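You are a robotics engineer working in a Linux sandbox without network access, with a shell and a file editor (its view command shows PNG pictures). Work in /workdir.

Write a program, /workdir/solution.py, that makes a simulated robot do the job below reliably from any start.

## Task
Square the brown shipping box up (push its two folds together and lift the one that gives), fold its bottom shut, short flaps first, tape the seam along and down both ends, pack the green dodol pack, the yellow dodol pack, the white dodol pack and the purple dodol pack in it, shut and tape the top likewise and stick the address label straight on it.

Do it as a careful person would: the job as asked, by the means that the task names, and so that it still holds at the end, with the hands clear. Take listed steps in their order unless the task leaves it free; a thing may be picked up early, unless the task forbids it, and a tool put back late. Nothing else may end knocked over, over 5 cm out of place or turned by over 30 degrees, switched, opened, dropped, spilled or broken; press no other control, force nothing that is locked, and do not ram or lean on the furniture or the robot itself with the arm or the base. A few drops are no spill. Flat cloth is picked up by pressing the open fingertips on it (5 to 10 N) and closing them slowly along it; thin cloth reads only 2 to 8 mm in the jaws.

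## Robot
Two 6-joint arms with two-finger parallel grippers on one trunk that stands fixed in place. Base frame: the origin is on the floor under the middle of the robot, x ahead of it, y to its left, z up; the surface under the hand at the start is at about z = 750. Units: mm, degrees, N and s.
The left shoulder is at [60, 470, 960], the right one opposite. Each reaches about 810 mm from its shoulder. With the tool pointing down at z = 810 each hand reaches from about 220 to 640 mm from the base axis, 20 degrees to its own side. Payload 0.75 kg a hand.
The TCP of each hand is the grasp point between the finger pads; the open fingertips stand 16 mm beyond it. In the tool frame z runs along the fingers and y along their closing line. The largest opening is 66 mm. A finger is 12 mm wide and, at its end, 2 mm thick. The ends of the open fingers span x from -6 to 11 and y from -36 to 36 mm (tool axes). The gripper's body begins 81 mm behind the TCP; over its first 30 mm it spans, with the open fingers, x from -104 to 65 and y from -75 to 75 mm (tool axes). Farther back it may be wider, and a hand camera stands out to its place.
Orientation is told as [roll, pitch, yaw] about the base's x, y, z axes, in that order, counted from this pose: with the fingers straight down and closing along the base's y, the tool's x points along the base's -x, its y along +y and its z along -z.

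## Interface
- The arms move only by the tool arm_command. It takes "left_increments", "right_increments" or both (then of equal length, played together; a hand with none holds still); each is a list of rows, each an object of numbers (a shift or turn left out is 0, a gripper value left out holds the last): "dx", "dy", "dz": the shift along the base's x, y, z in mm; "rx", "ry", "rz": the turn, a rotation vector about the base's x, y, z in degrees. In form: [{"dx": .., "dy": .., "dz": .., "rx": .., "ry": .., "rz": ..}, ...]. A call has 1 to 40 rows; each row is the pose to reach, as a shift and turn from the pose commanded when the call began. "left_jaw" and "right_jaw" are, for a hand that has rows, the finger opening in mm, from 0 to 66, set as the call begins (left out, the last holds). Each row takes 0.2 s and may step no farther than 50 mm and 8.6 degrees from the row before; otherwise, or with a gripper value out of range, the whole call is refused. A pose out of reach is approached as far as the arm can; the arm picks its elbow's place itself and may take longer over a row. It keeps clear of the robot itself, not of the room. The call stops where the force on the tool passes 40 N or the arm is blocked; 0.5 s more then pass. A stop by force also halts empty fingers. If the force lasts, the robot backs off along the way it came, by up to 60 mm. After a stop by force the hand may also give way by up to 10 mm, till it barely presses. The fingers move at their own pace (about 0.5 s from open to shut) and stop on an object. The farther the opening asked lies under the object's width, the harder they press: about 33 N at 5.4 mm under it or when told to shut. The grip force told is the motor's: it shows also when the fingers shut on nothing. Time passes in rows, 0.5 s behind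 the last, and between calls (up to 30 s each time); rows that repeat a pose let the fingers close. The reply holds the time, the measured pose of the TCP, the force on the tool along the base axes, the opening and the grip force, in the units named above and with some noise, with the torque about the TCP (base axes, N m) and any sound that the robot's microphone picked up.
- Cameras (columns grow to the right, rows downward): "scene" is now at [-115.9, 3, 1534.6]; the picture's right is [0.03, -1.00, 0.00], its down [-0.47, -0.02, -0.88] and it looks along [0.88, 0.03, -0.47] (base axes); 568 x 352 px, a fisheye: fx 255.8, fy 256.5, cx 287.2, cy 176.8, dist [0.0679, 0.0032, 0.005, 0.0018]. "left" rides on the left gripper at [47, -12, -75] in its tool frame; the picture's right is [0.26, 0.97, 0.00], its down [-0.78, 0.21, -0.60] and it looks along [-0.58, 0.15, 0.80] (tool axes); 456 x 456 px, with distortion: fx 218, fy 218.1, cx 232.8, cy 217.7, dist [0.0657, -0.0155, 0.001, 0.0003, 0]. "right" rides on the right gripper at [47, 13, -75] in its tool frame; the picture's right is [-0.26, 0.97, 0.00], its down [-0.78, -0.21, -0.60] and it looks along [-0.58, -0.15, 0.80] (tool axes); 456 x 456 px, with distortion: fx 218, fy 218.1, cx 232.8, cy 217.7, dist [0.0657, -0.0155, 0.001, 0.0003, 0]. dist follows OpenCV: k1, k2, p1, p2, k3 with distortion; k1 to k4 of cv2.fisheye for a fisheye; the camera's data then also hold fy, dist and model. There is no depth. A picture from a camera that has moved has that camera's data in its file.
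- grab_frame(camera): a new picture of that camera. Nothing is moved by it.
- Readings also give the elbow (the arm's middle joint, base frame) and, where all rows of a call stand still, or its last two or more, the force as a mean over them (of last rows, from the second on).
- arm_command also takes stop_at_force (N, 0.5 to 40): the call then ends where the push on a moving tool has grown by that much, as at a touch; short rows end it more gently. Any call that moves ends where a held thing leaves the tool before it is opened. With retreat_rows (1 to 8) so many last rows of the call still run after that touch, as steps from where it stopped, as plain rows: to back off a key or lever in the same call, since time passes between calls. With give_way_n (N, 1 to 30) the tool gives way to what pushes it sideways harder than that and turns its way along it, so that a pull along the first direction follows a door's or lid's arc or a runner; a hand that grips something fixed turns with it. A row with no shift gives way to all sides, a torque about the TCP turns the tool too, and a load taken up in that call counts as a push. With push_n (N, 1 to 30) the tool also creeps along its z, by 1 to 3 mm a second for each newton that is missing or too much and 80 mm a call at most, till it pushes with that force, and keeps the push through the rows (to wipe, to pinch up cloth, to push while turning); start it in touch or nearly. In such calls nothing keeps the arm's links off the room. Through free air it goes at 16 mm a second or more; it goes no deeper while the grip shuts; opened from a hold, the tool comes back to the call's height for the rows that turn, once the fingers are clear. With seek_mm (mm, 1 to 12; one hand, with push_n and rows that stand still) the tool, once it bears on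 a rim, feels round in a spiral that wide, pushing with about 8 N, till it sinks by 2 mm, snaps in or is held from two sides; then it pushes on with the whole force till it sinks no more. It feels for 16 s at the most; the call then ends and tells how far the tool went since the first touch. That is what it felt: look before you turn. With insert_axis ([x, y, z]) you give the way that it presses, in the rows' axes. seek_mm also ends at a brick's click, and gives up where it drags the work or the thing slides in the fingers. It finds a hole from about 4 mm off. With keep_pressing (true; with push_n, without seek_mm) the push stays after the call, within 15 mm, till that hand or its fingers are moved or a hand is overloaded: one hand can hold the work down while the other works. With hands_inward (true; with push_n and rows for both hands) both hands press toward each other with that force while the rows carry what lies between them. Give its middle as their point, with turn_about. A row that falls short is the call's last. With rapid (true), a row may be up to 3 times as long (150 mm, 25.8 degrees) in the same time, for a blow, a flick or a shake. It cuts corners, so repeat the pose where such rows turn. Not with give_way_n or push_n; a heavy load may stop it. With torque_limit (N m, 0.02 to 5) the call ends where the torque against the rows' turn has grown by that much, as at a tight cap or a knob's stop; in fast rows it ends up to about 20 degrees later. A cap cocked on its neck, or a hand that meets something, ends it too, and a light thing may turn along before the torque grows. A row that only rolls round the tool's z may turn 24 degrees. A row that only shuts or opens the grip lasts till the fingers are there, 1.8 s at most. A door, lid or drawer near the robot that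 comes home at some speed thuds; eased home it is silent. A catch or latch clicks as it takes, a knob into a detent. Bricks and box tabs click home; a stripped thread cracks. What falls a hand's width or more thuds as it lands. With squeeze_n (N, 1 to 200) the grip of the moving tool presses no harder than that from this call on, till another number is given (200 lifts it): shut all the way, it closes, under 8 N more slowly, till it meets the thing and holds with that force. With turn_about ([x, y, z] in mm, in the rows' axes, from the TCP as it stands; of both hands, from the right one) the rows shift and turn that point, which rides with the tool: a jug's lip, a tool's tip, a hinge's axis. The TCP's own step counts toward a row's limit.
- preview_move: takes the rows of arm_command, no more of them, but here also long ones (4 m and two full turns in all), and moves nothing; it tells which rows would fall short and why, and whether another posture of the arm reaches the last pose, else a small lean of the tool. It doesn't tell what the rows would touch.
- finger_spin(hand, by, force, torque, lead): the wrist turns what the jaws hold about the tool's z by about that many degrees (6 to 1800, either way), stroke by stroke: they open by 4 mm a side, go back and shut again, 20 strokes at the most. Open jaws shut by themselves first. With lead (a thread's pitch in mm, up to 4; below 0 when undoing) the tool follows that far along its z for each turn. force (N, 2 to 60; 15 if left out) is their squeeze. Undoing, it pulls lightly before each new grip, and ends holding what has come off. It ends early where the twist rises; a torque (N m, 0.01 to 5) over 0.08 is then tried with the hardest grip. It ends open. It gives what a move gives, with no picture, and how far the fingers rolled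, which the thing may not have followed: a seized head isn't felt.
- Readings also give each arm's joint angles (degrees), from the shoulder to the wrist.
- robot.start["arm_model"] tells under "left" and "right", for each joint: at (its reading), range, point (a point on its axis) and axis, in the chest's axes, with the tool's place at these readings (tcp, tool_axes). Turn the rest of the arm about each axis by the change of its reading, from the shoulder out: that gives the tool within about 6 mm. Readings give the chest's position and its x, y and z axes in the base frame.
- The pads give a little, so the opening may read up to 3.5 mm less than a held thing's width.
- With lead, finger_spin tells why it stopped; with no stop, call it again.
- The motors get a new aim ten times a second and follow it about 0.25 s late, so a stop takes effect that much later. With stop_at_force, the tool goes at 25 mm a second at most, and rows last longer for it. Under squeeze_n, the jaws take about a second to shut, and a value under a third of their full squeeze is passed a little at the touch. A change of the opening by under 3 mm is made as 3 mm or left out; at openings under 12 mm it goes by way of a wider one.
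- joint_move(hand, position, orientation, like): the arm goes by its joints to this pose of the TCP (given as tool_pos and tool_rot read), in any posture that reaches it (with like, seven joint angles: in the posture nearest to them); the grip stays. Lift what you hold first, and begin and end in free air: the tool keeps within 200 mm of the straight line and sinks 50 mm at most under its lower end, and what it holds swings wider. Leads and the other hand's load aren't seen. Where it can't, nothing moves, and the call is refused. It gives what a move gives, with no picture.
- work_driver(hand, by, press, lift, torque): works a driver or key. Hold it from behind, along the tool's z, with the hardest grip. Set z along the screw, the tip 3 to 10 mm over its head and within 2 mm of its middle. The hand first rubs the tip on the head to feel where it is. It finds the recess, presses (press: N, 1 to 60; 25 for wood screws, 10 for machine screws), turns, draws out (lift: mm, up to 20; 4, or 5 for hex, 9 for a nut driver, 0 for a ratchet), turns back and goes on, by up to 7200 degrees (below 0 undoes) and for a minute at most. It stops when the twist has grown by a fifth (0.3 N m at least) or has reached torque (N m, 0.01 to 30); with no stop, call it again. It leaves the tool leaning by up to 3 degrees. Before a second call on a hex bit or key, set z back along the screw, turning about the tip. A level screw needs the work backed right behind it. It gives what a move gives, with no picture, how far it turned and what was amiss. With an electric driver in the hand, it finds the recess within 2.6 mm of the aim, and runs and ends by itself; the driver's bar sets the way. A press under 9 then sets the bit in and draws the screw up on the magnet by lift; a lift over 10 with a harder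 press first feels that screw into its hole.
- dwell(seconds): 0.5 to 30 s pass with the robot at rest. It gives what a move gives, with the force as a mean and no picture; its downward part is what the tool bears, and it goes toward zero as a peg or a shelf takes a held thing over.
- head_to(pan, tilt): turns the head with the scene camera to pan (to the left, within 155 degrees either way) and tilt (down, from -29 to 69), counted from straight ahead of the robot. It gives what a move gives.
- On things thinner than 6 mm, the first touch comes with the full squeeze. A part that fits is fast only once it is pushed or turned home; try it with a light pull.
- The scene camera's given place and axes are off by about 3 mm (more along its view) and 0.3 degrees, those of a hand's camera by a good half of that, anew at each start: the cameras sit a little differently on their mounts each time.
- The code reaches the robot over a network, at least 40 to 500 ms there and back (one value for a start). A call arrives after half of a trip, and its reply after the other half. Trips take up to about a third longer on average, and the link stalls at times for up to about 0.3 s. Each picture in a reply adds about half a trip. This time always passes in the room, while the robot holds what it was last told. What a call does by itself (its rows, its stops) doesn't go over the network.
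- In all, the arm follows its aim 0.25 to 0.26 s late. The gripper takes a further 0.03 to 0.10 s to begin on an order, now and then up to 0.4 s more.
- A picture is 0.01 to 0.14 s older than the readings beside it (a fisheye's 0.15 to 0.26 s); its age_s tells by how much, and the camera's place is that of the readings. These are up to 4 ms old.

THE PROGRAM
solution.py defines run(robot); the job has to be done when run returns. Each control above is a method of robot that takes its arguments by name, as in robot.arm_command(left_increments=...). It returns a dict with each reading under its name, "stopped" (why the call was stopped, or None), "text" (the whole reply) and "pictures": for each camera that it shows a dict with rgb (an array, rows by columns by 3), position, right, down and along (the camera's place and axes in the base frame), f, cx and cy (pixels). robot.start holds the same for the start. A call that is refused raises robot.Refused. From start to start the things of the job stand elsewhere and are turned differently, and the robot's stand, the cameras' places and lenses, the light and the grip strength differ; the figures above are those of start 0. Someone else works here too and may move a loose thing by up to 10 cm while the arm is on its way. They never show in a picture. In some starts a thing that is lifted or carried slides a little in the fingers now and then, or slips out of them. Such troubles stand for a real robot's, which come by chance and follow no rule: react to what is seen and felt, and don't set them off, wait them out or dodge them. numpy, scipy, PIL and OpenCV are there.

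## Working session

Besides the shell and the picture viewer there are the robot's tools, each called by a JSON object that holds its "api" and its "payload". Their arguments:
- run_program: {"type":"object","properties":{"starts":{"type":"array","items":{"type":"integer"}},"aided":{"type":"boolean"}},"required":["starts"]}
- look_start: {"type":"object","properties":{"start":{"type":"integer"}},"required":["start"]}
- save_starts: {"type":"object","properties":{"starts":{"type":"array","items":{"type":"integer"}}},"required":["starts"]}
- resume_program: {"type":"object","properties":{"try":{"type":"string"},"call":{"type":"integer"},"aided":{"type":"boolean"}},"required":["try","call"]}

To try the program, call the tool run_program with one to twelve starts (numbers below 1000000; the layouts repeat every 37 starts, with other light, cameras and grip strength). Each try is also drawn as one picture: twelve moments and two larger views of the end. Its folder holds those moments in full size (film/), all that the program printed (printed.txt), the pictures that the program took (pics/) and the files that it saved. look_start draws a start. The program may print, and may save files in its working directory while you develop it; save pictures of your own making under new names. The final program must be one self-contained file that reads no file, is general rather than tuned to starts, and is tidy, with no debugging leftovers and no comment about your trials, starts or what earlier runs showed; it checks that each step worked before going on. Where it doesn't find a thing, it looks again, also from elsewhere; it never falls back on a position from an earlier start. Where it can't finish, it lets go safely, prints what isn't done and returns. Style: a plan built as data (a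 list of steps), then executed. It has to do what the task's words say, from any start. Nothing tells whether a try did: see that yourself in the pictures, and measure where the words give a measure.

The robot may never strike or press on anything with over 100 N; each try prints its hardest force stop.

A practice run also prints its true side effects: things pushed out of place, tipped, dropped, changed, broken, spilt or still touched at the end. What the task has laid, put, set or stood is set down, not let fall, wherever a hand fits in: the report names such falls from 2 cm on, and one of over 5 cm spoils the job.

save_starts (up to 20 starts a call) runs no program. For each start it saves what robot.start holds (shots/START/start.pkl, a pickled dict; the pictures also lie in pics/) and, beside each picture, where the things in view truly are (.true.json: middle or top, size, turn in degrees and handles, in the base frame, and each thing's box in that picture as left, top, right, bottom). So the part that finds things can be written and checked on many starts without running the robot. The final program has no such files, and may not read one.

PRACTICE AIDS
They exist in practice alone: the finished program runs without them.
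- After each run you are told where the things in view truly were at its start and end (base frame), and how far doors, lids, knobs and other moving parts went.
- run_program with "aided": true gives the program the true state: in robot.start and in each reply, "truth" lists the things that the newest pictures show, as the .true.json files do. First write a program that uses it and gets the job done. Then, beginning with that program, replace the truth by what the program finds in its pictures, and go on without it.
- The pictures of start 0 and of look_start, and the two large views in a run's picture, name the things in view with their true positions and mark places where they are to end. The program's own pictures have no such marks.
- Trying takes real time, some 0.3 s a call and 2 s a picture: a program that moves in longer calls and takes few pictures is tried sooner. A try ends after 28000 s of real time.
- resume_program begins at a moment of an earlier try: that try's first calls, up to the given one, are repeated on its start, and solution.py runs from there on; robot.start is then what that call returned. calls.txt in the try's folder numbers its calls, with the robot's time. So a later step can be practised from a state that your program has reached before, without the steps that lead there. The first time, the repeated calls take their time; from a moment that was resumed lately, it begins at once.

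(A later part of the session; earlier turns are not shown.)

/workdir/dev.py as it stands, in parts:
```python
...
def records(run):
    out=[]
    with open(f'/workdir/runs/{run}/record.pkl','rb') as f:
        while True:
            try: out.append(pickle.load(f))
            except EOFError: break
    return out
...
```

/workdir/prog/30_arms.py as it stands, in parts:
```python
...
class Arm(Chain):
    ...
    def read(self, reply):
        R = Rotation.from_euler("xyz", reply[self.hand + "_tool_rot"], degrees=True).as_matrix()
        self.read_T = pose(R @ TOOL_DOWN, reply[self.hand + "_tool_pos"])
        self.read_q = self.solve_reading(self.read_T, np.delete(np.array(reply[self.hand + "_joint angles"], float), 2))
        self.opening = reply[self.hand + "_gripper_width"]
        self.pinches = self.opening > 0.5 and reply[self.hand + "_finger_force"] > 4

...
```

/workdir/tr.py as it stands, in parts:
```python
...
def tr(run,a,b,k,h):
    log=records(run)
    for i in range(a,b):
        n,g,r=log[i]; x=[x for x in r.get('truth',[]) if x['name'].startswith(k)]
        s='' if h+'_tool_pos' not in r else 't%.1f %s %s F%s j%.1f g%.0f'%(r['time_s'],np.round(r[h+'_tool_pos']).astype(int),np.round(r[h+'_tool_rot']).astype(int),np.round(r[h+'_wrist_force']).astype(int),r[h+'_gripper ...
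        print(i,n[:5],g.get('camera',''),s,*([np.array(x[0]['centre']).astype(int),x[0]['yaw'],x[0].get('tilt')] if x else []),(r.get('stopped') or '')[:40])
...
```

```bash
cd /workdir && cat prog/80_steps.py
```

```text
# ---------------------------------------------------------------- the steps

def take_pack(world, name, hand, grasp):
    world.rest(OTHER[hand])
    paths = world.reach(name, lambda _: taking_pack(world.places[name], grasp), {hand: PACK_OPENING})
    world.play(paths, "come", "grasp", step=12)
    if not 43 < world.grip(hand, 0, squeeze=12) < 51:
        raise Failed(f"the {name} pack is not square between the fingers")
    world[hand].hold(name, inv(grasp))
    world.play(paths, "lift", step=12)


def release_pack(world, paths):
    (hand,) = paths
    for leg, step in (("come", 15), ("enter", 15), ("put", 5)):
        if not 43 < world[hand].opening < 51:
            raise Failed(f"the {world[hand].holds} pack has slipped")
        world.play(paths, leg, step=step)
    world.grip(hand, 62)
    world[hand].hold(None)
    world.play(paths, "leave", step=20)


def put_pack(world, hand, place):
    name = world[hand].holds
    paths = {hand: world.approach(hand, putting_pack(place, inv(world[hand].in_hand)), but=name)}
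    world.places[name] = place
    release_pack(world, paths)
    world.find(name, world.look(hand))


def slide(world, name, paths_for, opening):
    """Slides a thing under the fingertips of the hands in `paths_for`."""
    world.rest(*(hand for hand in SIDE if hand not in paths_for))
    paths = world.reach(name, lambda hand: paths_for[hand](world.place_of(name)), dict.fromkeys(paths_for, opening))
    world.play(paths, "come")
    world.play(paths, "press", "draw", step=6, turn=2)
    world.play(paths, "leave", step=10)


def slide_pack(world, name, goal):
    paths_for = functools.partial(sliding, goal=goal, spots=[PACK_SIZE * UP], force=8)
    hand = world.handy(paths_for(world.places[name]), 15.0, name)
    slide(world, name, {hand: paths_for}, 15.0)
    world.places[name] = goal
    world.find(name, world.look(hand))


def slide_box(world, goal, paths_for):
    slide(world, "box", {hand: functools.partial(paths, goal=goal) for hand, paths in paths_for.items()}, WIDE_OPEN)
    world.box.place = goal
    world.rest(*SIDE)
    world.find_box()


def put_aside(world, names=PACK_COLOURS):
    """Takes packs from the bench to their waiting places."""
    grasps = [pack_grasp(tilt, ahead) for ahead in (0, -18, 18) for tilt in (10, 25, 40)]
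    for _ in range(9):
        names = [name for name in names if world.places[name][2, 3] < DECK_Z - 1]
        if not names:
            return world.rest(*SIDE)
        move = plan_taking(world, names, grasps, lambda hand, grasp: putting_pack(waiting_place(world, hand), grasp))
        if move:
            take_pack(world, *move)
            put_pack(world, move[1], waiting_place(world, move[1]))
        else:
            name = min(names, key=lambda name: world.places[name][0, 3])
            slide_pack(world, name, freer_place(world, name))
    raise Failed("the packs cannot be put aside")


def turn_box(world, goal):
    """Brings the open box to a place, unless it is there."""
    for _ in range(3):
        if alike(world.box.place, goal, 14, 4):
            return
        paths = world.reach("box", lambda _: turning(world.box, goal), {"right": PINCH_OPENING})
        carry_box(world, paths, world.box.but(place=goal))
    raise Failed("the box does not stay where it is put")


def carry_box(world, paths, result):
    """Carries the box by one flap."""
    world.box_may_be = [world.box, result]
    world.play(paths, "come", "grasp", step=12)
    if not 0.5 < world.grip("right", 0) < 8:
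        raise Failed("the flap is not between the fingers")
    world.play(paths, "lift", step=8)
    world.play(paths, "carry", step=15, turn=5)
    world.play(paths, "put", step=6)
    world.box = result
    world.grip("right", PINCH_OPENING)
    world.play(paths, "leave", step=15)
    world.find_box(world.look("scene"))


def lay_out(world):
    """Slides the lying box to where it can be squared up; gives the shift that it needs meanwhile."""
    for _ in range(7):
        if (shift := squaring_shift(world, world.box, 0)) is not None:
            return shift
        goal = next_place(world)
        slide_box(world, goal, sliders(world, world.box.place, goal))
    raise Failed("the box does not stay where it is put")


def loosen(world):
    for openings in LOOSENING_OPENINGS:
        if world.box.square < LOOSE:
            lay_out(world)
            paths = world.reach("box", lambda hand: loosening(world.box, hand, openings[hand], world.attempt), openings)
            world.box_may_be = [world.box.but(square=square) for square in (25, 42, 2)]
            world.play(paths, "come")
            world.play(paths, "push", step=4)
            world.play(paths, "lift", step=6)
            gave = norm(apply(world["left"].T, TIP) - apply(world["right"].T, TIP)) < LENGTH + WIDTH - 2
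            world.wait(8 if gave else 1)
            world.play(paths, "leave" if gave else "lower", step=8)
            world.rest(*SIDE)
            world.find_box(like=world.box_may_be)
    if world.box.square < LOOSE:
        raise Failed("neither fold gives")


def square_up(world):
    for seconds in (30, 60, 90):
        shift = lay_out(world)
        paths = world.reach("box", lambda hand: squaring(world.box, shift, hand), SQUARING_OPENINGS)
        place = world.box.place @ pose(None, -shift * X)
        world.box_may_be = [Box("lying", place, square) for square in (90, 72, 52, 28, 2)]
        world.play(paths, "come")
        world.play(paths, "grip", step=5)
        world.play(paths, "lift", step=10)
        world.play(paths, "overbend", step=8)
        world.wait(seconds)
        world.play(paths, "ease", step=10)
        world.play(paths, "leave", step=12)
        world.box = Box("lying", place)
        world.rest(*SIDE)
        if world.find_box(like=world.box_may_be).square > SQUARE:
            return
    raise Failed("the box does not stay square")


def stand_up(world):
    goal = crosswise(world.station)
    if world.box.stance == "lying":
        paths = world.reach("box", lambda _: standing_up(world.box, goal), {"right": PINCH_OPENING})
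        carry_box(world, paths, Box("bottom up", goal, 180 - world.box.square))


def fold_short_flaps(world):
    turn_box(world, crosswise(world.station))
    paths = world.reach("box", lambda hand: overbending(world.box, hand), dict.fromkeys(SIDE, OVERBENDING_OPENING))
    world.play(paths, "come")
    world.play(paths, "fold", step=8)
    down = world.arrived(19)
    world.wait(25)
    world.play(paths, "leave", step=12)
    if not down:
        raise Failed("the short flaps do not go down")
    world.box.flaps[[NEAR, FAR]] = 92
    world.find_box(world.look("scene"))


def straddle(world, paths):
    """With both long flaps down under the two hands, the left one takes them over."""
    left, right = ({hand: paths[hand]} for hand in SIDE)
    if not world.arrived(18):
        raise Failed("the long flaps do not go down")
    world.box.flaps[:] = 90
    world.play(right, "hold", step=5, turn=3)
    world.wait(15)
    world["left"].tip = vec(11, 34, 16)
    world.play(left, "swing", step=4, turn=3)
    world["left"].tip = vec(11, 0, 16)
    world.play(left, "hold", step=4, turn=3)
    world.play(right, "leave", step=12)


def shut_long_flaps(world):
    if world.box.flaps[[LEFT, RIGHT]].max() < 20:
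        turn_box(world, world.station)
    paths = world.reach("box", lambda hand: shutting_long(world.box, hand), BOTH_OPEN)
    world.box_may_be = world.box.sprung((LEFT, RIGHT), (90, 55, 25, 0))
    world.play(paths, "come")
    world.play(paths, "fold", step=8)
    straddle(world, paths)


def shut_top(world):
    if world.box.flaps[[LEFT, RIGHT]].min() > 35:
        return shut_long_flaps(world)
    short = world.reach("box", lambda hand: shutting_short(world.box, hand), SHORT_OPENINGS)
    left, right = ({hand: short[hand]} for hand in SIDE)
    world.play(short, "come")
    world.play(short, "fold", step=8)
    if not world.arrived(18):
        raise Failed("the short flaps do not go down")
    world.play(right, "span", "press", step=4)
    world.play(left, "leave", step=12)
    world.box.flaps[[NEAR, FAR]] = 90
    world.box_may_be = world.box.sprung((LEFT, RIGHT), (90, 55, 25, -10))
    paths = {}
    for hand in SIDE:
        paths.update(world.reach("box", lambda _: shutting_long(world.box, hand), {hand: WIDE_OPEN}))
        world.play({hand: paths[hand]}, "come")
        world.play({hand: paths[hand]}, "fold", step=8)
        if hand == "left":
            world.box.flaps[LEFT] = 90
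            world.play(right, "leave", step=12)
    straddle(world, paths)


def take_gun(world):
    arm = world["right"]
    paths = world.reach("gun", lambda _: taking_gun(world.places["gun"]), {"right": GUN_OPENING})
    world.play(paths, "come", "grasp", step=10)
    if not 18 < world.grip("right", 0) < 26:
        raise Failed("the gun's handle is not between the fingers")
    arm.hold("gun", GUN_SETTLED)
    world.homes.setdefault("gun", world.places["gun"])
    world.play(paths, "lift", step=8)


def put_gun_back(world):
    arm = world["right"]
    world.places["gun"] = world.homes["gun"]
    paths = {"right": world.approach("right", putting_gun(world.places["gun"], arm.in_hand), but="gun")}
    world.play(paths, "come", "lower", step=12)
    world.play(paths, "put", step=4)
    world.grip("right", GUN_OPENING)
    arm.hold(None)
    del world.homes["gun"]
    world.play(paths, "leave", step=12)
    world.find("gun", world.look("right"))


def tape(world):
    """Tapes the seam while the left hand holds the flaps down."""
    arm = world["right"]

    def look_again():
        views = [world.look("scene"), world.look("right")]
        world.find_in_hand("right", *views)
        arm.tip = apply(arm.in_hand, ROLLER)
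        return {"left": holding_seam(world.box)}, {"right": taping(world.box, arm.in_hand)}

    take_gun(world)
    world.find_box(world.look("scene"))
    world.approach("right", [taping(world.box, arm.in_hand)])
    left, right = look_again()
    world.play(right, "come", step=20, turn=5)
    both = dict(right, left=bracing(left["left"]["hold"][-1], right["right"]))
    world.play_till(both, "start", "rip", 2)
    world.play(both, "up", "begin", step=5, turn=3)
    world.play(left, "leave", step=12)
    world.play(right, "along", step=5, turn=3)
    world.play(left, "steady", step=8)
    both = dict(right, left=bracing(left["left"]["steady"][-1], right["right"]))
    world.play(both, "over", step=4, turn=3)
    world.play_till(both, "end", "rip")
    world.play_till(both, "cut", "snap")
    world.play(both, "off", step=4, turn=3)
    world.play(right, "leave", step=15)
    world.play(left, "free", step=15)
    put_gun_back(world)


def check_tape(world):
    world.rest(*SIDE)
    view = world.look("scene")
    lid = world.find_box(view, like=world.box.sprung((LEFT, RIGHT), (90, 55))).lid
    if world.box.flaps.min() < 70 or not tape_shows(view, lid, np.outer(np.linspace(-103, 103, 12), X)):
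        raise Failed("the seam is not taped all along")
    world.box.flaps[:] = 90
    for wall, hand in ((NEAR, "left"), (FAR, "right")):
        leg = OUTWARD[wall] * (LENGTH / 2 + BOARD) - np.outer((14, 32, 52), UP)
        if wall == FAR or not tape_shows(view, lid, leg):
            if not tape_shows(world.look_at(hand, apply(lid, leg[1]), 180, lid[:3, :3] @ OUTWARD[wall]), lid, leg):
                raise Failed("the tape does not go down both ends")
    world.rest(*SIDE)


def turn_over(world):
    if world.box.stance == "upright":
        return
    goal = landing(world.station)
    world.box_may_be = [world.box, Box("upright", goal)]
    paths = world.reach("box", lambda hand: flipping(world.box, goal, hand), BOTH_OPEN)
    world.play(paths, "come", step=20)
    world.play(paths, "clasp", step=4)
    world.play(paths, "lift", step=10)
    world.play(paths, "rise", step=15, turn=4)
    world.play(paths, "roll", turn=5)
    world.play(paths, "lower", step=15, turn=4)
    world.play(paths, "put", step=5)
    world.box = Box("upright", goal)
    world.play(paths, "leave", step=10)
    world.find_box(world.look("scene"))


def open_wide(world):
    turn_box(world, world.station)
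    paths = world.reach("box", lambda hand: flaring(world.box, hand), BOTH_OPEN)
    world.play(paths, "come", "enter", step=15)
    world.play(paths, "bend", step=6)
    world.wait(8)
    world.play(paths, "leave", step=12)
    world.box.flaps = FLARED.copy()
    world.rest(*SIDE)
    world.find_box()


def pack(world, name):
    def plan():
        return plan_taking(world, [name], [pack_grasp(*SLOTS[name][2:])], lambda _, grasp: packing(world.box, name, grasp))

    if not plan():
        put_aside(world, [name])
    if not (move := plan()):
        raise Failed(f"no hand can bring the {name} pack into the box")
    hand = move[1]
    take_pack(world, *move)
    paths = world.reach("box", lambda _: packing(world.box, name, inv(world[hand].in_hand)), {hand: None})
    release_pack(world, paths)
    if share_of(world.look(hand), name, apply(slot_place(world.box, name), PACK_TOP)) < 0.2:
        raise Failed(f"the {name} pack is not in its place in the box")
    del world.places[name]


def take_label(world):
    """Peels the label off the feeder, unless that is done."""
    world.rest(*SIDE)
    view = world.look("scene")
    world.find_box(view)
    world.find("feeder", view)
    if share_of(view, "white", apply(world.places["feeder"] @ LABEL_ON_FEEDER, LABEL_POINTS)) < 0.3:
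        return
    for arm in world.arms.values():
        arm.hold(None)
    world.shapes["feeder"] = SHAPES["feeder"]
    for _ in range(4):
        if plan := plan_labelling(world, world.box, 0):
            break
        goal = labelling_place(world)
        slide_box(world, goal, sliders(world, world.box.place, goal))
    else:
        raise Failed("the box does not stay where it is put")
    hand, grasp = plan
    paths = world.reach("feeder", lambda _: [taking_label(world.places["feeder"], grasp)], {hand: LABEL_OPENING})
    world.play(paths, "come", "grasp", step=8)
    world.grip(hand, 0)
    world[hand].hold("label", inv(grasp) @ LABEL_DROOP)
    world.shapes["feeder"] = FEEDER
    world.play(paths, "peel", step=5, turn=3)


def lay_label(world):
    """The hand that holds the label lays it on the lid, and lets go while the other one presses it on."""
    for hand in [hand for hand in SIDE if world[hand].holds == "label"]:
        arm, helper = world[hand], OTHER[hand]

        def paths(_):
            return [laying_label(world.box, LABEL_DROOP @ inv(arm.in_hand))]

        world.reach("box", paths, {hand: None})
        view = world.look_at(helper, apply(arm.T, TIP + 30 * UP), 230)
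        world.find_in_hand(hand, world.look("scene"), view)
        world.find_box(world.look("scene"), view)
        laying = {hand: world.approach(hand, paths(hand))}
        world.play(laying, "come", step=10)
        world.play(laying, "lay", step=4)
        arm.hold(None)
        dabs = dabbing(world.box.lid @ LABEL_SPOT, LABEL_DABS[:1])
        pressing = {helper: world.approach(helper, dabs, DAB_OPENING, also=arm.solids().grown(6))}
        world.play(pressing, "come", "press", step=5)
        world.play(laying, "ease", jaws={hand: 12}, hold=3)
        world.play(laying, "leave", step=3)
        world.play(laying, "away", step=15)
        world.play(pressing, "leave", step=10)


def find_label(world):
    """Where the label lies on the lid, in the lid's frame."""
    world.rest(*SIDE)
    views = [world.look("scene")]
    lid = world.find_box(*views).lid
    hand = min(SIDE, key=lambda hand: norm(world[hand].shoulder - lid[:3, 3]))
    views.append(world.look_at(hand, apply(lid, LABEL_SPOT[:3, 3]), 240))
    numbers, counts = fit_edges(views, lambda p: LABEL.at(lid @ slid(raised(LABEL_SPOT, 0.5), p)), np.zeros(3),
                                (15, 15, 10), world.things(), (16, 8, 4, 2))
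    if counts[:, 1].sum() < max(10, 0.3 * counts[:, 0].sum()):
        raise Failed("the label is not on the lid")
    return slid(LABEL_SPOT, numbers)


def press_label(world):
    spot = find_label(world)
    hand = world.handy(dabbing(world.box.lid @ spot, LABEL_DABS), DAB_OPENING, "box")
    world.rest(OTHER[hand])
    paths = world.reach("box", lambda _: dabbing(world.box.lid @ spot, LABEL_DABS), {hand: DAB_OPENING})
    world.play(paths, "come", "dab", step=6)
    world.play(paths, "leave", step=15)
    askew = yaw_of(find_label(world))
    world.rest(*SIDE)
    if abs(askew) > 6:
        print(f"The label sticks {askew:.0f} degrees askew.")


def put_down(world, hand):
    """Empties a hand: what it still holds goes back; what it has lost is sought below it."""
    arm, name = world[hand], world[hand].holds
    if name == "label":
        return
    if name in GRIP_WIDTHS and abs(arm.opening - GRIP_WIDTHS[name]) < 5:
        return put_gun_back(world) if name == "gun" else put_pack(world, hand, waiting_place(world, hand))
    if name in GRIP_WIDTHS:
        x, y = arm.held.at(arm.T).middles[0, :2]
        world.places[name] = level(x, y, DECK_Z if x < DECK_EDGE else BENCH_Z, 0)
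    arm.hold(None)
    if arm.pinches:
        world.grip(hand, min(max(arm.opening + 15, PINCH_OPENING), WIDE_OPEN))


def let_go(world):
    """Frees the hands and takes them out of the way."""
    for hand in SIDE:
        world.swing(hand, world[hand].q)
    for hand in sorted(SIDE, key=lambda h: not world[h].holds):
        put_down(world, hand)
        world.rest(hand)


def take_stock(world):
    """After a mishap: looks where the things are and what has become of the box."""
    let_go(world)
    if world.station is not None:
        view = world.look("scene")
        world.find_box(view, like=[world.box] + world.box_may_be)
        for name in list(world.places):
            world.find(name, view)
```

```bash
cd /workdir && cat tr.py dev.py rips.py bd.sh final.sh prog/95_debug.py prog/96_devrun.py; ls runs | tail -30
```

```text
from dev import *
def tr(run,a,b,k,h):
    log=records(run)
    for i in range(a,b):
        n,g,r=log[i]; x=[x for x in r.get('truth',[]) if x['name'].startswith(k)]
        s='' if h+'_tool_pos' not in r else 't%.1f %s %s F%s j%.1f g%.0f'%(r['time_s'],np.round(r[h+'_tool_pos']).astype(int),np.round(r[h+'_tool_rot']).astype(int),np.round(r[h+'_wrist_force']).astype(int),r[h+'_gripper_width'],r[h+'_finger_force'])
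        print(i,n[:5],g.get('camera',''),s,*([np.array(x[0]['centre']).astype(int),x[0]['yaw'],x[0].get('tilt')] if x else []),(r.get('stopped') or '')[:40])
if __name__=='__main__':
    tr('085_start14',50,57,'green','left'); print(); tr('085_start12',378,387,'red tape','right'); print(); tr('082_start2',384,390,'red tape','right'); print(); tr('085_start15',132,142,'brown shipping box back wall','right')
import pickle, json, os, sys, glob, time
for _f in sorted(glob.glob('/workdir/prog/[0-8]*.py')): exec(compile(open(_f).read(), _f, 'exec'))
np.set_printoptions(precision=1, suppress=True, linewidth=200)
def things(s):
    d={}
    for f in glob.glob(f'/workdir/shots/{s%37}/pics/*.true.json'):
        for x in json.load(open(f))['things']: d[x['name'].replace("brown shipping box","box")]=x
    return d
def load_png(f):
    j=json.load(open(f[:-4]+'.json')); j['rgb']=cv2.imread(f)[:,:,::-1].copy(); return View(j)
FLAT=np.column_stack([X,UP,-Y])
def flat_from_truth(t):
    """level pose of the middle of the flat box; x points from fold A to fold C"""
    yaw=t['box inside']['yaw']; R=rot(UP,yaw); P=[]
    S=box_solids(2,OPEN,OPEN)
    for w,n in enumerate(('front','right','back','left')):
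        for i,k in ((w,'box %s wall'%n if w else 'box'),(4+w,'box %s bottom flap'%n),(8+w,'box %s top flap'%n)):
            if k in t: m=S.middles[i]; P.append(np.array(t[k]['centre'])-R@vec(-m[0],m[2],0))
    return level(*np.mean(P,0)[:2],750,yaw)
GUNS={0:(547,-539,17),2:(459,-599,10),6:(530,-559,-2),9:(546,-585,18),19:(512,-501,-8),28:(488,-488,12),32:(459,-448,10),36:(519,-615,11),26:(459,-498,10)}
def layout(s):
    t=things(s); out={'flat':flat_from_truth(t)}
    for c in PACK_COLOURS:
        x=t.get(c+' dodol pack')
        if x: out[c]=level(*x['centre'][:2],750,x['yaw'])
    x=t.get('address label')
    if x: out['feeder']=level(*x['centre'][:2],825,x['yaw']+90)@inv(LABEL_ON_FEEDER)
    if s%37 in GUNS: g=GUNS[s%37]; out['gun']=level(g[0],g[1],750,g[2])
    return out
def rest_view(s): return load_png(sorted(glob.glob(f'/workdir/runs/058_start{s}/pics/*scene.png'))[-1])
RESTS=(0,2,6,9,14,16,19,20,23,28,32,36)
def ids(v,S):
    h,w=v.rgb.shape[:2]; px=np.stack(np.meshgrid(np.arange(w),np.arange(h)),-1).reshape(-1,2)
    c=v.project(S.points(60)); keep=((px>c.min(0)-3)&(px<c.max(0)+3)).all(1)
    out=np.full(len(px),-1)
    if keep.any():
        d=S.hits(v.T[:3,3],v.rays(px[keep])); out[keep]=np.where(np.isfinite(d.min(1)),d.argmin(1),-1)
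    return out.reshape(h,w)
def draw(v,S,others=NOTHING,s=3,im=None,col=(0,255,0)):
    if im is None: im=cv2.resize(np.clip(v.rgb/v.gains,0,255).astype(np.uint8)[:,:,::-1],None,fx=s,fy=s,interpolation=cv2.INTER_CUBIC)
    for p in outline(v,S,others)[2]: cv2.circle(im,tuple(np.round((p+0.5)*s-0.5).astype(int).tolist()),1 if s>2 else 0,col,-1)
    return im
FLATBOX=box_solids(2,OPEN,OPEN).at(pose(np.column_stack([-X,UP,Y]),(0,0,0)))
FLATBOX=FLATBOX.at(pose(None,(0,0,6.3)))
def tile(ims,cols,f='/workdir/v/a.png'):
    H=max(i.shape[0] for i in ims);W=max(i.shape[1] for i in ims)
    ims=[cv2.copyMakeBorder(i,0,H-i.shape[0],0,W-i.shape[1],0) for i in ims]
    while len(ims)%cols: ims.append(np.zeros_like(ims[0]))
    cv2.imwrite(f,np.vstack([np.hstack(ims[i:i+cols]) for i in range(0,len(ims),cols)]))
def pack_solids(c): return SHAPES.get(c,SHAPES['white'])
exec(compile(open('/workdir/prog/95_debug.py').read(),'95_debug.py','exec'))
def records(run):
    out=[]
    with open(f'/workdir/runs/{run}/record.pkl','rb') as f:
        while True:
            try: out.append(pickle.load(f))
            except EOFError: break
    return out
def decoded(r): return dict(r,pictures={c:dict(p,rgb=cv2.imdecode(p['rgb'],1)) for c,p in r.get('pictures',{}).items()})
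class Replay:
    class Refused(Exception): pass
    def __init__(s,run,at=0): s.log=records(run); s.i=at+1; s.start=decoded(s.log[at][2])
    def __getattr__(s,name):
        def call(**a):
            n,_,r=s.log[s.i]; s.i+=1
            assert n==name,(s.i,n,name)
            if 'refused' in r: raise s.Refused(r['refused'])
            return decoded(r)
        return call
OFFLINE=True
def seen(run,state=None):
    """a world and all the views of a record, each with the truth known by then"""
    log=records(run); R=Replay(run); TRUTH.clear(); w=World(Recorder(R)); views=[]
    if state is not None: load_state(w,f'/workdir/runs/{run}/state%02d.pkl'%state)
    for i,(n,a,r) in enumerate(log[1:],1):
        R.i=i
        if 'refused' in r: continue
        if n=='grab_frame': v=w.look(a['camera']); v.call=i; v.truth=dict(TRUTH); v.opening={h:w[h].opening for h in SIDE}; v.tools={h:w[h].T for h in SIDE}; views.append(v)
        else: w.call(n)
    return w,views
def why(hand,paths,k=None):
    c=Chain(hand)
    for p in (paths if isinstance(paths,list) else [paths])[:k]:
        print(len(c.courses(whole(p))),*['%s%s'%(n,[x.round().astype(int).tolist() for x in c.postures(pushing(leg[-1])[0])[:1]]) for n,leg in p.items()])
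def hands_gap(TL,TR,ol=66,orr=66): return min(hand_solids(ol).at(TL).distance(apply(TR,hand_points(orr))).min(),hand_solids(orr).at(TR).distance(apply(TL,hand_points(ol))).min())
def top(w,*clouds,s=0.6):
    im=np.full((int(620*s),int(1300*s),3),255,np.uint8); P=lambda p:(int((520-p[1])*s),int((800-p[0])*s))
    for p in BENCH_MAP[::2,::2].reshape(-1,3)[w.bare[::2,::2].ravel()>0]: im[P(p)[1],P(p)[0]]=(255,200,150)
    for c,col in zip(clouds,((0,0,255),(0,160,0))):
        for p in c[c[:,2]<800]: cv2.circle(im,P(p),0,col,-1)
    for n,T in w.places.items():
        cv2.polylines(im,[cv2.convexHull(np.array([P(p) for p in w.shapes[n].at(T).points()]))],True,(0,0,0),1); cv2.putText(im,n[0],P(T[:3,3]),0,0.4,(0,0,0))
    cv2.polylines(im,[cv2.convexHull(np.array([P(p) for p in w.box.solids().points()]))],True,(0,100,180),2)
    cv2.rectangle(im,(0,0),im.shape[1::-1],(0,0,0)); return im
def trace(run,a,b=None,hands='lr'):
    log=records(run)
    for i in range(a,min(b or 9999,len(log))):
        n,g,r=log[i]
        if n=='grab_frame': print(i,'pic',g['camera']); continue
        if 'refused' in r: print(i,n,'REFUSED',r['refused'][:200]); continue
        s=' | '.join('%s %s F%s j%.1f'%(h[0],np.round(r[h+'_tool_pos']).astype(int),np.round(r[h+'_wrist_force']).astype(int),r[h+'_gripper_width']) for h in SIDE if h[0] in hands)
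        extra=[l for l in r['text'].split('\n') if 'heard' in l or 'reach' in l or 'stopped' in l]
        print(i,n[:5],'t%.0f'%r['time_s'],s,*extra)
def pics(run,*calls,cols=3,s=1.0,f='/workdir/v/a.png'):
    log=records(run); ims=[]
    for i in calls:
        n,g,r=log[i]; c=g['camera']; im=cv2.imdecode(r['pictures'][c]['rgb'],1)[:,:,::-1]
        if c!='scene': im=im[::-1,::-1]
        im=cv2.resize(np.ascontiguousarray(im),None,fx=s,fy=s,interpolation=cv2.INTER_CUBIC); cv2.putText(im,'%d %s'%(i,c),(4,16),0,0.55,(0,0,255),2); ims.append(im)
    tile(ims,cols,f)
def world_at(run,state,call,log=None):
    log=log or records(run); w=World(Recorder(Replay(run))); load_state(w,f'/workdir/runs/{run}/state%02d.pkl'%state)
    r=[x[2] for x in log[:call+1] if 'left_tool_pos' in x[2]][-1]
    for a in w.arms.values(): a.read(r)
    return w
def replay(run,state):
    """a world that replays a record from a saved state on"""
    with open(f'/workdir/runs/{run}/state%02d.pkl'%state,'rb') as f: calls=Unpickler(f).load()[0]
    R=Replay(run); w=World(Recorder(R)); load_state(w,f'/workdir/runs/{run}/state%02d.pkl'%state); R.i=calls
    w.reply=[x[2] for x in R.log[:calls] if 'left_tool_pos' in x[2]][-1]; w.R=R
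    return w
def jac(c,q):
    T=c.tool(q); J=[]
    for e in np.eye(6):
        U=c.tool(q+0.01*e); J.append(np.r_[(U[:3,3]-T[:3,3])/1000,np.radians(rotvec(U[:3,:3]@T[:3,:3].T))]/np.radians(0.01))
    return np.array(J).T

def view_at(w,i):
    log=w.R.log; w.R.i=i; r=[x[2] for x in log[:i] if 'left_tool_pos' in x[2]][-1]
    for a in w.arms.values(): a.read(r)
    return w.look(log[i][1]['camera'])
from dev import *
for run in sorted(sum((glob.glob('runs/'+a+'*') for a in sys.argv[1:]),[])):
    run=run[5:]; log=records(run); s=''; on=False
    for i,(n,a,r) in enumerate(log):
        if n!='arm_command' or 'right_gripper_width' not in r: continue
        held=19<r['right_gripper_width']<26 and r['right_tool_pos'][2]>900 and r['right_tool_pos'][1]>-200
        if held:
            h=''.join({'rip':'r','snap':'S'}.get(x,'?') for x in re.findall(r"\w+"," ".join(re.findall(r"heard:(.*)",r["text"]))))
            if not on: s+='\n%s@%d '%(run[1:3]+'_'+run[9:],i)
            s+=(h+' ') if h else '.'
        on=held
    print(s.strip())
#!/bin/bash
# dev build: bd.sh FIRST UPTO [run whose state FIRST is loaded] [extra file]
cd /workdir
{ cat prog/[0-8]*.py prog/90_*.py prog/95_debug.py prog/96_devrun.py
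  echo; echo "FIRST, UPTO, VERBOSE, TRIES = $1, $2, ${V:-1}, ${T:-2}"
  if [ -n "$3" ] && [ "$3" != - ]; then printf 'STATE = "/workdir/runs/%s/state%02d.pkl"\n' $3 ${S:-$1}; else echo "STATE = None"; fi
  [ -n "$4" ] && cat $4; } > solution.py
python3 -m py_compile solution.py && echo built; if [ -n "$3" ] && [ "$3" != - ]; then python3 at.py $3 ${S:-$1}; fi
#!/bin/bash
cd /workdir; cat prog/[0-8]*.py prog/90_*.py | python3 -c "
import sys; print(sys.stdin.read().rstrip())" > solution.py; python3 -m py_compile solution.py && wc -l solution.py


# ---------------------------------------------------------------- development only
import pickle, sys, time, traceback, os
np.set_printoptions(precision=1, suppress=True, linewidth=200)
TRUTH, RECORD, OFFLINE = {}, [], False


class Recorder:
    def __init__(self, robot):
        self.robot, self.Refused, self.start = robot, robot.Refused, robot.start
        if len(robot.start.get("pictures", {})) < 3:
            self.start = dict(robot.start, pictures=pickle.load(open("/workdir/shots/0/start.pkl", "rb"))["pictures"])
            if "left_tool_pos" not in self.start: self.start = dict(robot.dwell(seconds=0.5), pictures=self.start["pictures"])
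        self.note("start", {}, self.start)

    def note(self, name, arguments, reply):
        TRUTH.update({x["name"].replace("brown shipping box", "box"): dict(x, call=len(RECORD)) for x in reply.get("truth", [])})
        if OFFLINE: RECORD.append(None); return
        r = dict(reply)
        r["pictures"] = {c: dict(p, rgb=cv2.imencode(".png", np.asarray(p["rgb"]))[1]) for c, p in reply.get("pictures", {}).items()}
        RECORD.append(None)
        with open("record.pkl", "ab") as f: pickle.dump((name, {k: v for k, v in arguments.items() if "increments" not in k}, r), f)

    def __getattr__(self, name):
        def call(**arguments):
            try: reply = getattr(self.robot, name)(**arguments)
            except self.Refused as e:
                self.note(name, arguments, {"refused": str(e)}); raise
            self.note(name, arguments, reply)
            return reply
        return call


def true_place(name):
    x = TRUTH.get({"gun": "red tape gun", "feeder": "address label"}.get(name, name + " dodol pack"))
    if x is None: return None
    if name == "feeder": return level(*x["centre"][:2], 825, x["yaw"] + 90) @ inv(LABEL_ON_FEEDER)
    return level(*x["centre"][:2], x["foot_top_z"][0], x["yaw"])


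def true_box():
    """pose of the box's own frame (z toward its top), its square angle and flaps, from the newest truth"""
    parts = {k: x for k, x in TRUTH.items() if k == "box" or k.startswith("box ") and "now" in x}
    if not parts: return None
    newest = max(x["call"] for x in parts.values())
    square = 2
    walls = [(x["call"], 180 - x["now"] if "back" in k else x["now"]) for k, x in parts.items() if "wall" in k]
    if walls: square = max(walls)[1]
    flaps = np.zeros((2, 4)); M = box_solids(square, OPEN, OPEN).middles; P, Q = [], []
    for w, n in enumerate(("front", "right", "back", "left")):
        x = parts.get("box %s wall" % n if w else "box")
        if x and x["call"] == newest: P.append(M[w]); Q.append(x["centre"])
        for e, s in ((0, -1), (1, 1)):
            x = parts.get("box %s %s flap" % (n, ("bottom", "top")[e]))
            if x: flaps[e, w] = x["now"]
            if x and x["call"] == newest: P.append(M[w] + UP * s * HALF_HEIGHT[w]); Q.append(x["pivot"])
    P, Q = np.array(P), np.array(Q, float)
    if len(P) < 3 or np.linalg.svd(P - P.mean(0))[1][1] < 20: return None
    R = Rotation.align_vectors(Q - Q.mean(0), P - P.mean(0))[0].as_matrix()
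    return pose(R, Q.mean(0) - R @ P.mean(0)), square, flaps


def place_error(A, B, period=360):
    return "-" if B is None else "%.1f %.1f %.1f" % (*(A[:2, 3] - B[:2, 3]), wrap(yaw_of(A) - yaw_of(B), period))


def box_report(world):
    t = true_box(); B = world.box
    if B is None: return ""
    s = "box %s %.0f %.0f %.0f sq %.0f %s" % (B.stance[0], *B.place[:2, 3], yaw_of(B.place), B.square, B.flaps.round().astype(int))
    if t is None: return s
    T, square, flaps = t; D = inv(B.middle) @ T; own = T[:3, :3].T @ B.middle[:3, :3]
    end = int(own[2, 2] > 0); N = np.array([-Y, -X, Y, X]); order = [int(np.argmax(N @ own @ n)) for n in N]
    e = inv(B.place)[:3, :3] @ (B.middle[:3, 3] - T[:3, 3])
    return s + " TRUE sq %.0f %s err %.1f %.1f %.1f yaw %.1f tilt %.0f" % (square, flaps[end][order].round().astype(int), *e, wrap(yaw_of(B.middle) - yaw_of(T), 180), acos(abs(D[2, 2]))) + (" low %s" % flaps[1 - end].round().astype(int) if np.abs(flaps[1 - end] - 90 * (B.stance == "upright")).max() > 4 else "")


def save_state(world, index):
    if OFFLINE: return
    state = {k: v for k, v in vars(world).items() if k not in ("robot", "reply")}
    with open("state%02d.pkl" % index, "wb") as f: Pickler(f).dump((len(RECORD), state, dict(TRUTH)))


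class Pickler(pickle.Pickler):
    def persistent_id(self, x):
        if isinstance(x, type) and x.__name__ in ("Arm", "Chain", "Box", "Solids", "View", "Layout"): return x.__name__


class Unpickler(pickle.Unpickler):
    def persistent_load(self, name): return globals()[name]


def load_state(world, path):
    with open(path, "rb") as f: calls, state, truth = Unpickler(f).load()
    vars(world).update(state); TRUTH.update({k: dict(x, call=-1) for k, x in truth.items()})
    return calls




def true_gun(world):
    from scipy.optimize import least_squares
    x, arm = TRUTH["red tape gun"], world["right"]
    make = lambda p: arm.T @ small_move(p) @ arm.in_hand
    def res(p):
        G = make(p)
        return np.r_[G[:3, 3] - x["centre"], apply(G, (-93.6, -18, 0)) - x["handles"][0], acos(G[2, 2]) - x["tilt"], p[:3] * (0.3, 0, 0.3), p[3:] * 0.02]
    return make(least_squares(res, np.zeros(6)).x)


def tell_roller(world):
    R = world["right"]; t = true_box(); lid = world.box.lid
    if t: lid = level(*t[0][:2, 3], lid[2, 3], yaw_of(lid) + wrap(yaw_of(t[0]) - yaw_of(lid), 180))
    G = inv(lid) @ true_gun(world); K = inv(world.box.lid) @ R.T @ R.in_hand
    print("k%.0f,%.0f" % tuple(apply(K, ROLLER)[[0, 2]]), "T%.0f,%.0f" % tuple(apply(G, (141, -48, 0))[[0, 2]]), said(world), end="|"); world.sounds.clear()


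def said(world):
    return "".join({"rip": "r", "snap": "S"}.get(s, " " + s + " ") for s in world.sounds)


def run(robot):
    world = World(Recorder(robot))
    if STATE:
        load_state(world, STATE)
        for arm in world.arms.values(): arm.read(world.reply)
    look = World.find_box
    def find_box(self, *a, **k):
        try: return look(self, *a, **k)
        finally:
            if VERBOSE: print("   ", len(RECORD) - 1, box_report(self))
    World.find_box = find_box
    find = World.find
    def find_thing(self, name, *a):
        find(self, name, *a); T = self.places[name]; P = true_place(name)
        if VERBOSE and self.station is not None and P is not None and (norm(T[:2, 3] - P[:2, 3]) > 7 or abs(wrap(yaw_of(T) - yaw_of(P), 180)) > 3): print("   ", len(RECORD) - 1, name, place_error(T, P, 180))
        return T
    World.find = find_thing
    slide_ = slide_box
    def slide_noted(w, goal, paths):
        if VERBOSE: print("    slide", list(paths), "to %.0f %.0f %.0f" % (*goal[:2, 3], yaw_of(goal)))
        slide_(w, goal, paths)
    globals()["slide_box"] = slide_noted
    in_hand = World.find_in_hand
    def find_in_hand(self, hand, *a):
        H = self[hand].in_hand; in_hand(self, hand, *a); D = self[hand].in_hand @ inv(H)
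        if VERBOSE: print("   ", len(RECORD) - 1, "in hand", self[hand].holds, rotvec(D[:3, :3]), D[:3, 3])
    World.find_in_hand = find_in_hand
    try:
        if "before" in globals(): before(world)
        for index, (task, *actions) in list(enumerate(PLAN))[FIRST:UPTO]:
            t = time.process_time(); world.box_may_be = []
            for attempt in range(TRIES):
                try:
                    world.attempt = attempt
                    if attempt: take_stock(world)
                    for action in actions: action(world)
                    break
                except Failed as e:
                    print("FAILED %d@%d" % (index, len(RECORD) - 1), re.sub(r"stopped in |the force on the tool passed its limit |[(;] ?the (readings|commanded).*", "", str(e)), *["%s" % f.name for f in traceback.extract_tb(e.__traceback__)[1:3]], said(world)); save_state(world, 80 + index); world.sounds.clear()
                    for c in ("scene", "left", "right"): world.look(c)
                    print("   ", box_report(world))
            else: return
            if VERBOSE: print(index, task, "call", len(RECORD) - 1, "t %.0f" % world.reply["time_s"], said(world))
            elif attempt or world.sounds or index == 15: print("%d@%d" % (index, len(RECORD) - 1), said(world), end="; ")
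            world.sounds.clear(); save_state(world, index + 1)
        if "after" in globals(): after(world)
    except Exception: traceback.print_exc(file=sys.stdout)
075_start20
076_start20
077_start20
078_start20
079_start20
080_start20
081_start20
082_start0
082_start1
082_start2
082_start3
083_start1
083_start4
083_start5
083_start6
083_start7
084_start10
084_start11
084_start3
084_start4
084_start8
084_start9
085_start12
085_start13
085_start14
085_start15
085_start16
085_start17
085_start18
085_start19
```

```bash
cd /workdir && python3 - <<'E'
import re
s=open('tr.py').read()
s=s.replace("x[0]['yaw']","x[0].get('yaw')")
s=s[:s.index("if __name__")]
open('tr.py','w').write(s)
E
python3 -c "
from tr import *
tr('085_start15',128,145,'brown shipping box back wall','right'); print()
tr('085_start12',376,387,'red tape','right'); print(); tr('082_start2',382,390,'red tape','right')
"; cat runs/085_start15/printed.txt runs/085_start12/printed.txt runs/085_start19/printed.txt
```

```text
128 arm_c  t428.2 [ 373 -521 1182] [  2 -17  -9] F[ 0 -1 -5] j16.4 g0 [ 435 -219  761] None None 
129 arm_c  t433.8 [ 462 -362  823] [33 -2 -7] F[ 2 -1  4] j16.4 g0 [ 435 -219  761] None None 
130 grab_ left  [ 435 -219  761] None None 
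131 grab_ right  [ 435 -219  761] None None 
132 grab_ scene  [ 435 -219  761] None None 
133 arm_c  t437.3 [ 463 -362  785] [33 -2 -8] F[3 0 4] j16.4 g0 [ 435 -219  761] None None 
134 arm_c  t440.3 [ 457 -338  773] [33 -2 -6] F[  6 -15   9] j17.3 g2 [ 435 -222  761] None None 
135 arm_c  t445.6 [ 458 -309  892] [33 -4 -7] F[  0 -23   1] j18.1 g8 [ 437 -204  847] None None 
136 dwell  t454.4 [ 459 -306  895] [33 -4 -7] F[  4 -21   2] j18.6 g10 [ 438 -203  850] None None 
137 arm_c  t458.7 [ 462 -359  882] [34 -2 -7] F[-2  1 -8] j17.4 g8 [ 441 -251  841] None None 
138 arm_c  t466.7 [ 464 -360  885] [34 -2 -7] F[ 0  1 -5] j17.2 g6 [ 443 -253  843] None None 
139 arm_c  t469.2 [ 466 -394  966] [29 -7 -3] F[-3  0 -1] j13.2 g30 [ 451 -297  899] None None stopped in row 6 (right hand): the held 
140 joint  t470.1 [ 467 -394  969] [29 -7 -2] F[-3  2 -7] j13.0 g30 [ 452 -297  901] None None 
141 grab_ scene  [ 452 -297  901] None None 
142 grab_ left  [ 452 -297  901] None None 
143 grab_ right  [ 452 -297  902] None None 
144 joint  t473.0 [ 467 -395  969] [28 -7 -2] F[ 2 -1 -2] j16.0 g0 [ 451 -307  761] None None 

376 arm_c  t1199.4 [ 296 -114  951] [  -2   40 -118] F[ 6  8 -2] j66.0 g0 
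377 arm_c  t1200.7 [ 296 -115  950] [  -2   40 -118] F[ 4  6 -3] j46.0 g0 
378 arm_c  t1209.4 [ 441 -536  854] [  -1   41 -166] F[ 1 -1  4] j46.0 g0 [ 475 -502  779] 16.0 0 
379 grab_ right  [ 475 -502  779] 16.0 0 
380 arm_c  t1212.9 [ 438 -540  776] [   0   41 -166] F[-5  2  6] j46.0 g0 [ 475 -502  779] 16.0 0 
381 arm_c  t1214.3 [ 439 -540  775] [   0   41 -166] F[-4  2  6] j21.8 g33 [ 475 -501  779] 15.0 0 
382 arm_c  t1217.1 [ 439 -538  851] [  -1   41 -166] F[  0   0 -11] j21.8 g33 [ 478 -502  846] 16.0 11 
383 grab_ scene  [ 478 -502  846] 16.0 11 
384 arm_c  t1220.6 [ 492 -472  913] [  33   38 -104] F[2 0 1] j0.0 g26 [ 493 -512  779] 64.0 0 stopped in row 8 (right hand): the held 
385 joint  t1221.5 [ 494 -471  918] [  34   38 -104] F[-1  0 -6] j0.0 g26 [ 493 -512  779] 64.0 0 
386 grab_ scene  [ 493 -512  779] 64.0 0 

382 grab_ right  [ 463 -599  779] 7.0 0 
383 arm_c  t1218.3 [ 410 -620  769] [  -3   38 -177] F[-5  4  5] j46.1 g0 [ 463 -599  779] 7.0 0 
384 arm_c  t1219.7 [ 411 -620  769] [  -3   39 -177] F[-5  2  6] j21.8 g34 [ 464 -598  779] 7.0 0 
385 arm_c  t1222.7 [ 411 -623  843] [  -2   38 -177] F[ -1   1 -11] j21.8 g33 [ 465 -599  844] 7.0 11 
386 grab_ scene  [ 465 -598  844] 7.0 11 
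387 arm_c  t1226.5 [ 486 -539  909] [  35   32 -106] F[ 1 -1  0] j0.0 g26 [ 502 -588  779] 47.0 0 stopped in row 9 (right hand): the held 
388 joint  t1227.5 [ 486 -538  913] [  35   32 -106] F[ 0  0 -6] j0.0 g26 [ 502 -588  779] 47.0 0 
389 grab_ scene  [ 502 -588  779] 47.0 0 
FAILED 3@140 a move was stopped: row 6 (right hand): the held thing left the tool loosen rest 
    box l 422 -139 -80 sq 2 [0 0 0 0] TRUE sq 2 [ 0  0  0 -1] err -94.7 -1.6 -99.9 yaw -0.9 tilt 3
3@187 ; FAILED 6@291 a move was stopped: row 21 (right hand): the held thing left the tool tape put_gun_back rrrrrrrrrrrrrrS
    box b 375 -48 -26 sq 91 [90 90 90 90] TRUE sq 90 [90 90 90 90] err -13.9 -4.2 0.0 yaw -0.2 tilt 0
6@356 rrrrrrrrrrrrrrrrrS; 13@530 rrrrrrrrrrrrrrrrrS; 15@576 ; 6@244 rrrrrrrrrrrrrrrrrS; FAILED 13@385 a move was stopped: row 8 (right hand): the held thing left the tool tape approach 
    box u 379 -39 -26 sq 90 [90 90 90 90] TRUE sq 88 [89 90 89 90] err -2.2 2.7 -0.0 yaw -0.1 tilt 0
13@455 rrrrrrrrrrrrrrrrrS; 15@497 ; 6@279 rrrrrrrrrrrrrrrrrS; 13@465 rrrrrrrrrrrrrrrrrS; 15@507 ; 
```

```bash
cd /workdir && python3 -c "
from tr import *
tr('085_start15',116,128,'brown shipping box back wall','right'); print()
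tr('085_start15',144,175,'brown shipping box back wall','right'); print()
for run in sorted(glob.glob('runs/08[2-5]*')):
    run=run[5:]; log=records(run); out=[]
    for i,(n,a,r) in enumerate(log):
        if n=='dwell' and a['seconds'] in (1,8) and r['left_gripper_width']<2 and r['right_gripper_width']<20:
            p=log[i-2][2]
            x=[x for x in r.get('truth',[]) if 'wall' in x['name'] and 'now' in x]
            out.append('%d j%.0f z%.1f/%.1f F%.0f/%.0f %s now %s'%(i,p['right_gripper_width'],p['left_tool_pos'][2],p['right_tool_pos'][2],p['left_wrist_force'][2],p['right_wrist_force'][2],a['seconds'],x[0]['now'] if x else '?'))
    print(run,out)
"
```

```text
116 grab_ left  [ 434 -217  761] None None 
117 grab_ right  [ 434 -217  761] None None 
118 grab_ scene  [ 434 -217  761] None None 
119 arm_c  t382.1 [ 462 -361  787] [33 -2 -8] F[4 0 3] j12.4 g0 [ 434 -217  761] None None 
120 arm_c  t385.3 [ 456 -336  772] [33 -2 -6] F[  0 -14   8] j13.8 g4 [ 433 -218  760] None None 
121 arm_c  t390.6 [ 461 -314  892] [33 -4 -8] F[  1 -28   0] j14.9 g8 [ 438 -203  842] None None 
122 dwell  t399.4 [ 462 -313  895] [33 -4 -8] F[  5 -28   3] j15.2 g8 [ 439 -202  844] None None 
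123 arm_c  t403.7 [ 462 -357  884] [34 -2 -7] F[-2  1 -7] j12.4 g0 [ 435 -219  761] None None 
124 arm_c  t411.7 [ 464 -357  887] [34 -2 -7] F[ 2  0 -5] j12.4 g0 [ 435 -219  761] None None 
125 arm_c  t416.9 [ 374 -520 1178] [  2 -17  -9] F[ 0  1 -7] j12.4 g0 
126 grab_ scene  
127 arm_c  t427.0 [ 373 -521 1182] [  2 -17  -9] F[ 2  0 -2] j12.4 g0 [ 435 -219  761] None None 

144 joint  t473.0 [ 467 -395  969] [28 -7 -2] F[ 2 -1 -2] j16.0 g0 [ 451 -307  761] None None 
145 joint  t473.9 [ 468 -396  971] [28 -7 -2] F[-2  1 -6] j16.0 g0 [ 451 -307  761] None None 
146 arm_c  t477.7 [ 376 -519 1178] [  2 -17  -9] F[ 0  1 -8] j16.0 g0 
147 grab_ scene  
148 arm_c  t485.5 [ 374 -519 1181] [  2 -17  -9] F[ 1  1 -3] j66.0 g0 
149 arm_c  t491.9 [ 432 -176  825] [3 0 0] F[3 0 4] j66.0 g0 [ 451 -307  761] None None 
150 grab_ right  [ 451 -307  761] None None 
151 grab_ scene  [ 451 -307  761] None None 
152 arm_c  t494.8 [ 430 -176  784] [2 0 0] F[ 0 -1  3] j66.0 g0 [ 451 -307  761] None None 
153 arm_c  t499.1 [ 365 -125  779] [2 0 0] F[11  7  4] j66.0 g0 [ 389 -257  761] None None 
154 arm_c  t501.7 [ 364 -127  825] [2 1 0] F[-3 -2 -6] j66.0 g0 [ 388 -257  761] None None 
155 arm_c  t508.7 [ 376 -518 1178] [  2 -16  -9] F[ 0  2 -6] j66.0 g0 
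156 grab_ scene  
157 arm_c  t518.0 [ 375 -519 1181] [  2 -17  -9] F[ 2  1 -2] j66.0 g0 [ 388 -257  761] None None 
158 arm_c  t519.6 [ 375 -519 1182] [  2 -17  -9] F[ 1  1 -4] j12.4 g0 [ 388 -257  761] None None 
159 arm_c  t525.0 [ 422 -395  823] [33 -2  9] F[3 0 4] j12.4 g0 [ 388 -257  761] None None 
160 grab_ left  [ 388 -257  761] None None 
161 grab_ right  [ 388 -257  761] None None 
162 grab_ scene  [ 388 -257  761] None None 
163 arm_c  t528.5 [ 421 -396  784] [33 -2  9] F[3 0 3] j12.4 g0 [ 388 -257  761] None None 
164 arm_c  t531.5 [ 420 -382  771] [32 -2  9] F[  4 -22   8] j10.3 g0 [ 388 -256  761] None None 
165 arm_c  t536.8 [ 409 -324  891] [34 -2  9] F[-2 -3 -6] j11.8 g0 [ 377 -200  880] None None 
166 dwell  t545.6 [ 409 -321  893] [34 -2 10] F[ 2 -3 -1] j12.0 g0 [ 377 -198  883] None None 
167 arm_c  t549.9 [ 422 -394  884] [33 -2  8] F[-2  0 -7] j12.4 g0 [ 387 -252  805] None None 
168 arm_c  t558.2 [ 424 -395  887] [33 -3  8] F[ 0  1 -4] j12.4 g0 [ 387 -252  805] None None 
169 arm_c  t563.1 [ 375 -522 1179] [  2 -16  -9] F[ 2  0 -4] j12.4 g0 
170 grab_ scene  
171 arm_c  t573.3 [ 374 -522 1182] [  2 -17  -9] F[4 0 1] j12.4 g0 [ 387 -252  805] None None 
172 arm_c  t574.7 [ 374 -522 1182] [  2 -17  -9] F[ 2 -1 -1] j65.8 g0 [ 387 -252  805] None None 
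173 arm_c  t580.1 [ 412 -386  875] [  2  10 -80] F[4 0 4] j65.8 g0 [ 387 -252  805] None None 
174 grab_ left  [ 387 -252  805] None None 

082_start0 ['119 j11 z757.1/767.6 F10/-2 8.0 now 51.5']
082_start1 []
082_start2 ['121 j11 z765.7/764.5 F8/3 8.0 now 51.5']
082_start3 ['121 j11 z758.7/766.7 F10/8 8.0 now 54.5']
083_start1 ['130 j11 z761.0/763.5 F12/11 8.0 now 52.7']
083_start4 ['163 j12 z762.1/767.7 F8/15 8.0 now 54.0']
083_start5 ['143 j12 z761.2/763.4 F9/14 8.0 now 52.5']
083_start6 ['124 j12 z765.5/768.5 F8/18 8.0 now 51.8']
083_start7 ['129 j10 z765.1/765.1 F12/7 8.0 now 52.9']
084_start10 ['133 j10 z762.0/765.8 F8/10 8.0 now 51.9']
084_start11 ['127 j9 z763.8/763.2 F9/-3 8.0 now 52.5']
084_start3 ['121 j10 z760.4/767.0 F10/8 8.0 now 52.3']
084_start4 ['124 j10 z762.4/767.4 F11/11 8.0 now 53.6']
084_start8 ['143 j10 z762.5/772.5 F10/6 8.0 now 52.7']
084_start9 ['133 j10 z766.6/767.5 F11/9 8.0 now 51.9']
085_start12 ['121 j10 z767.4/769.7 F11/11 8.0 now 51.9']
085_start13 ['112 j14 z766.0/774.6 F11/-6 8.0 now 49.6']
085_start14 []
085_start15 ['122 j14 z764.6/772.0 F10/8 8.0 now 2.0', '136 j17 z763.7/773.4 F10/9 8.0 now 2.0', '166 j10 z763.8/771.4 F9/8 8.0 now 52.8']
085_start16 ['122 j9 z771.2/765.6 F14/17 8.0 now 53.3']
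085_start17 ['119 j10 z765.9/772.4 F13/15 8.0 now 52.8']
085_start18 ['137 j10 z765.2/767.2 F11/11 8.0 now 51.5', '160 j14 z766.8/766.4 F13/8 8.0 now 51.8', '183 j7 z767.6/764.8 F15/6 8.0 now 52.2']
085_start19 ['132 j10 z756.9/768.5 F12/3 8.0 now 53.9']
```

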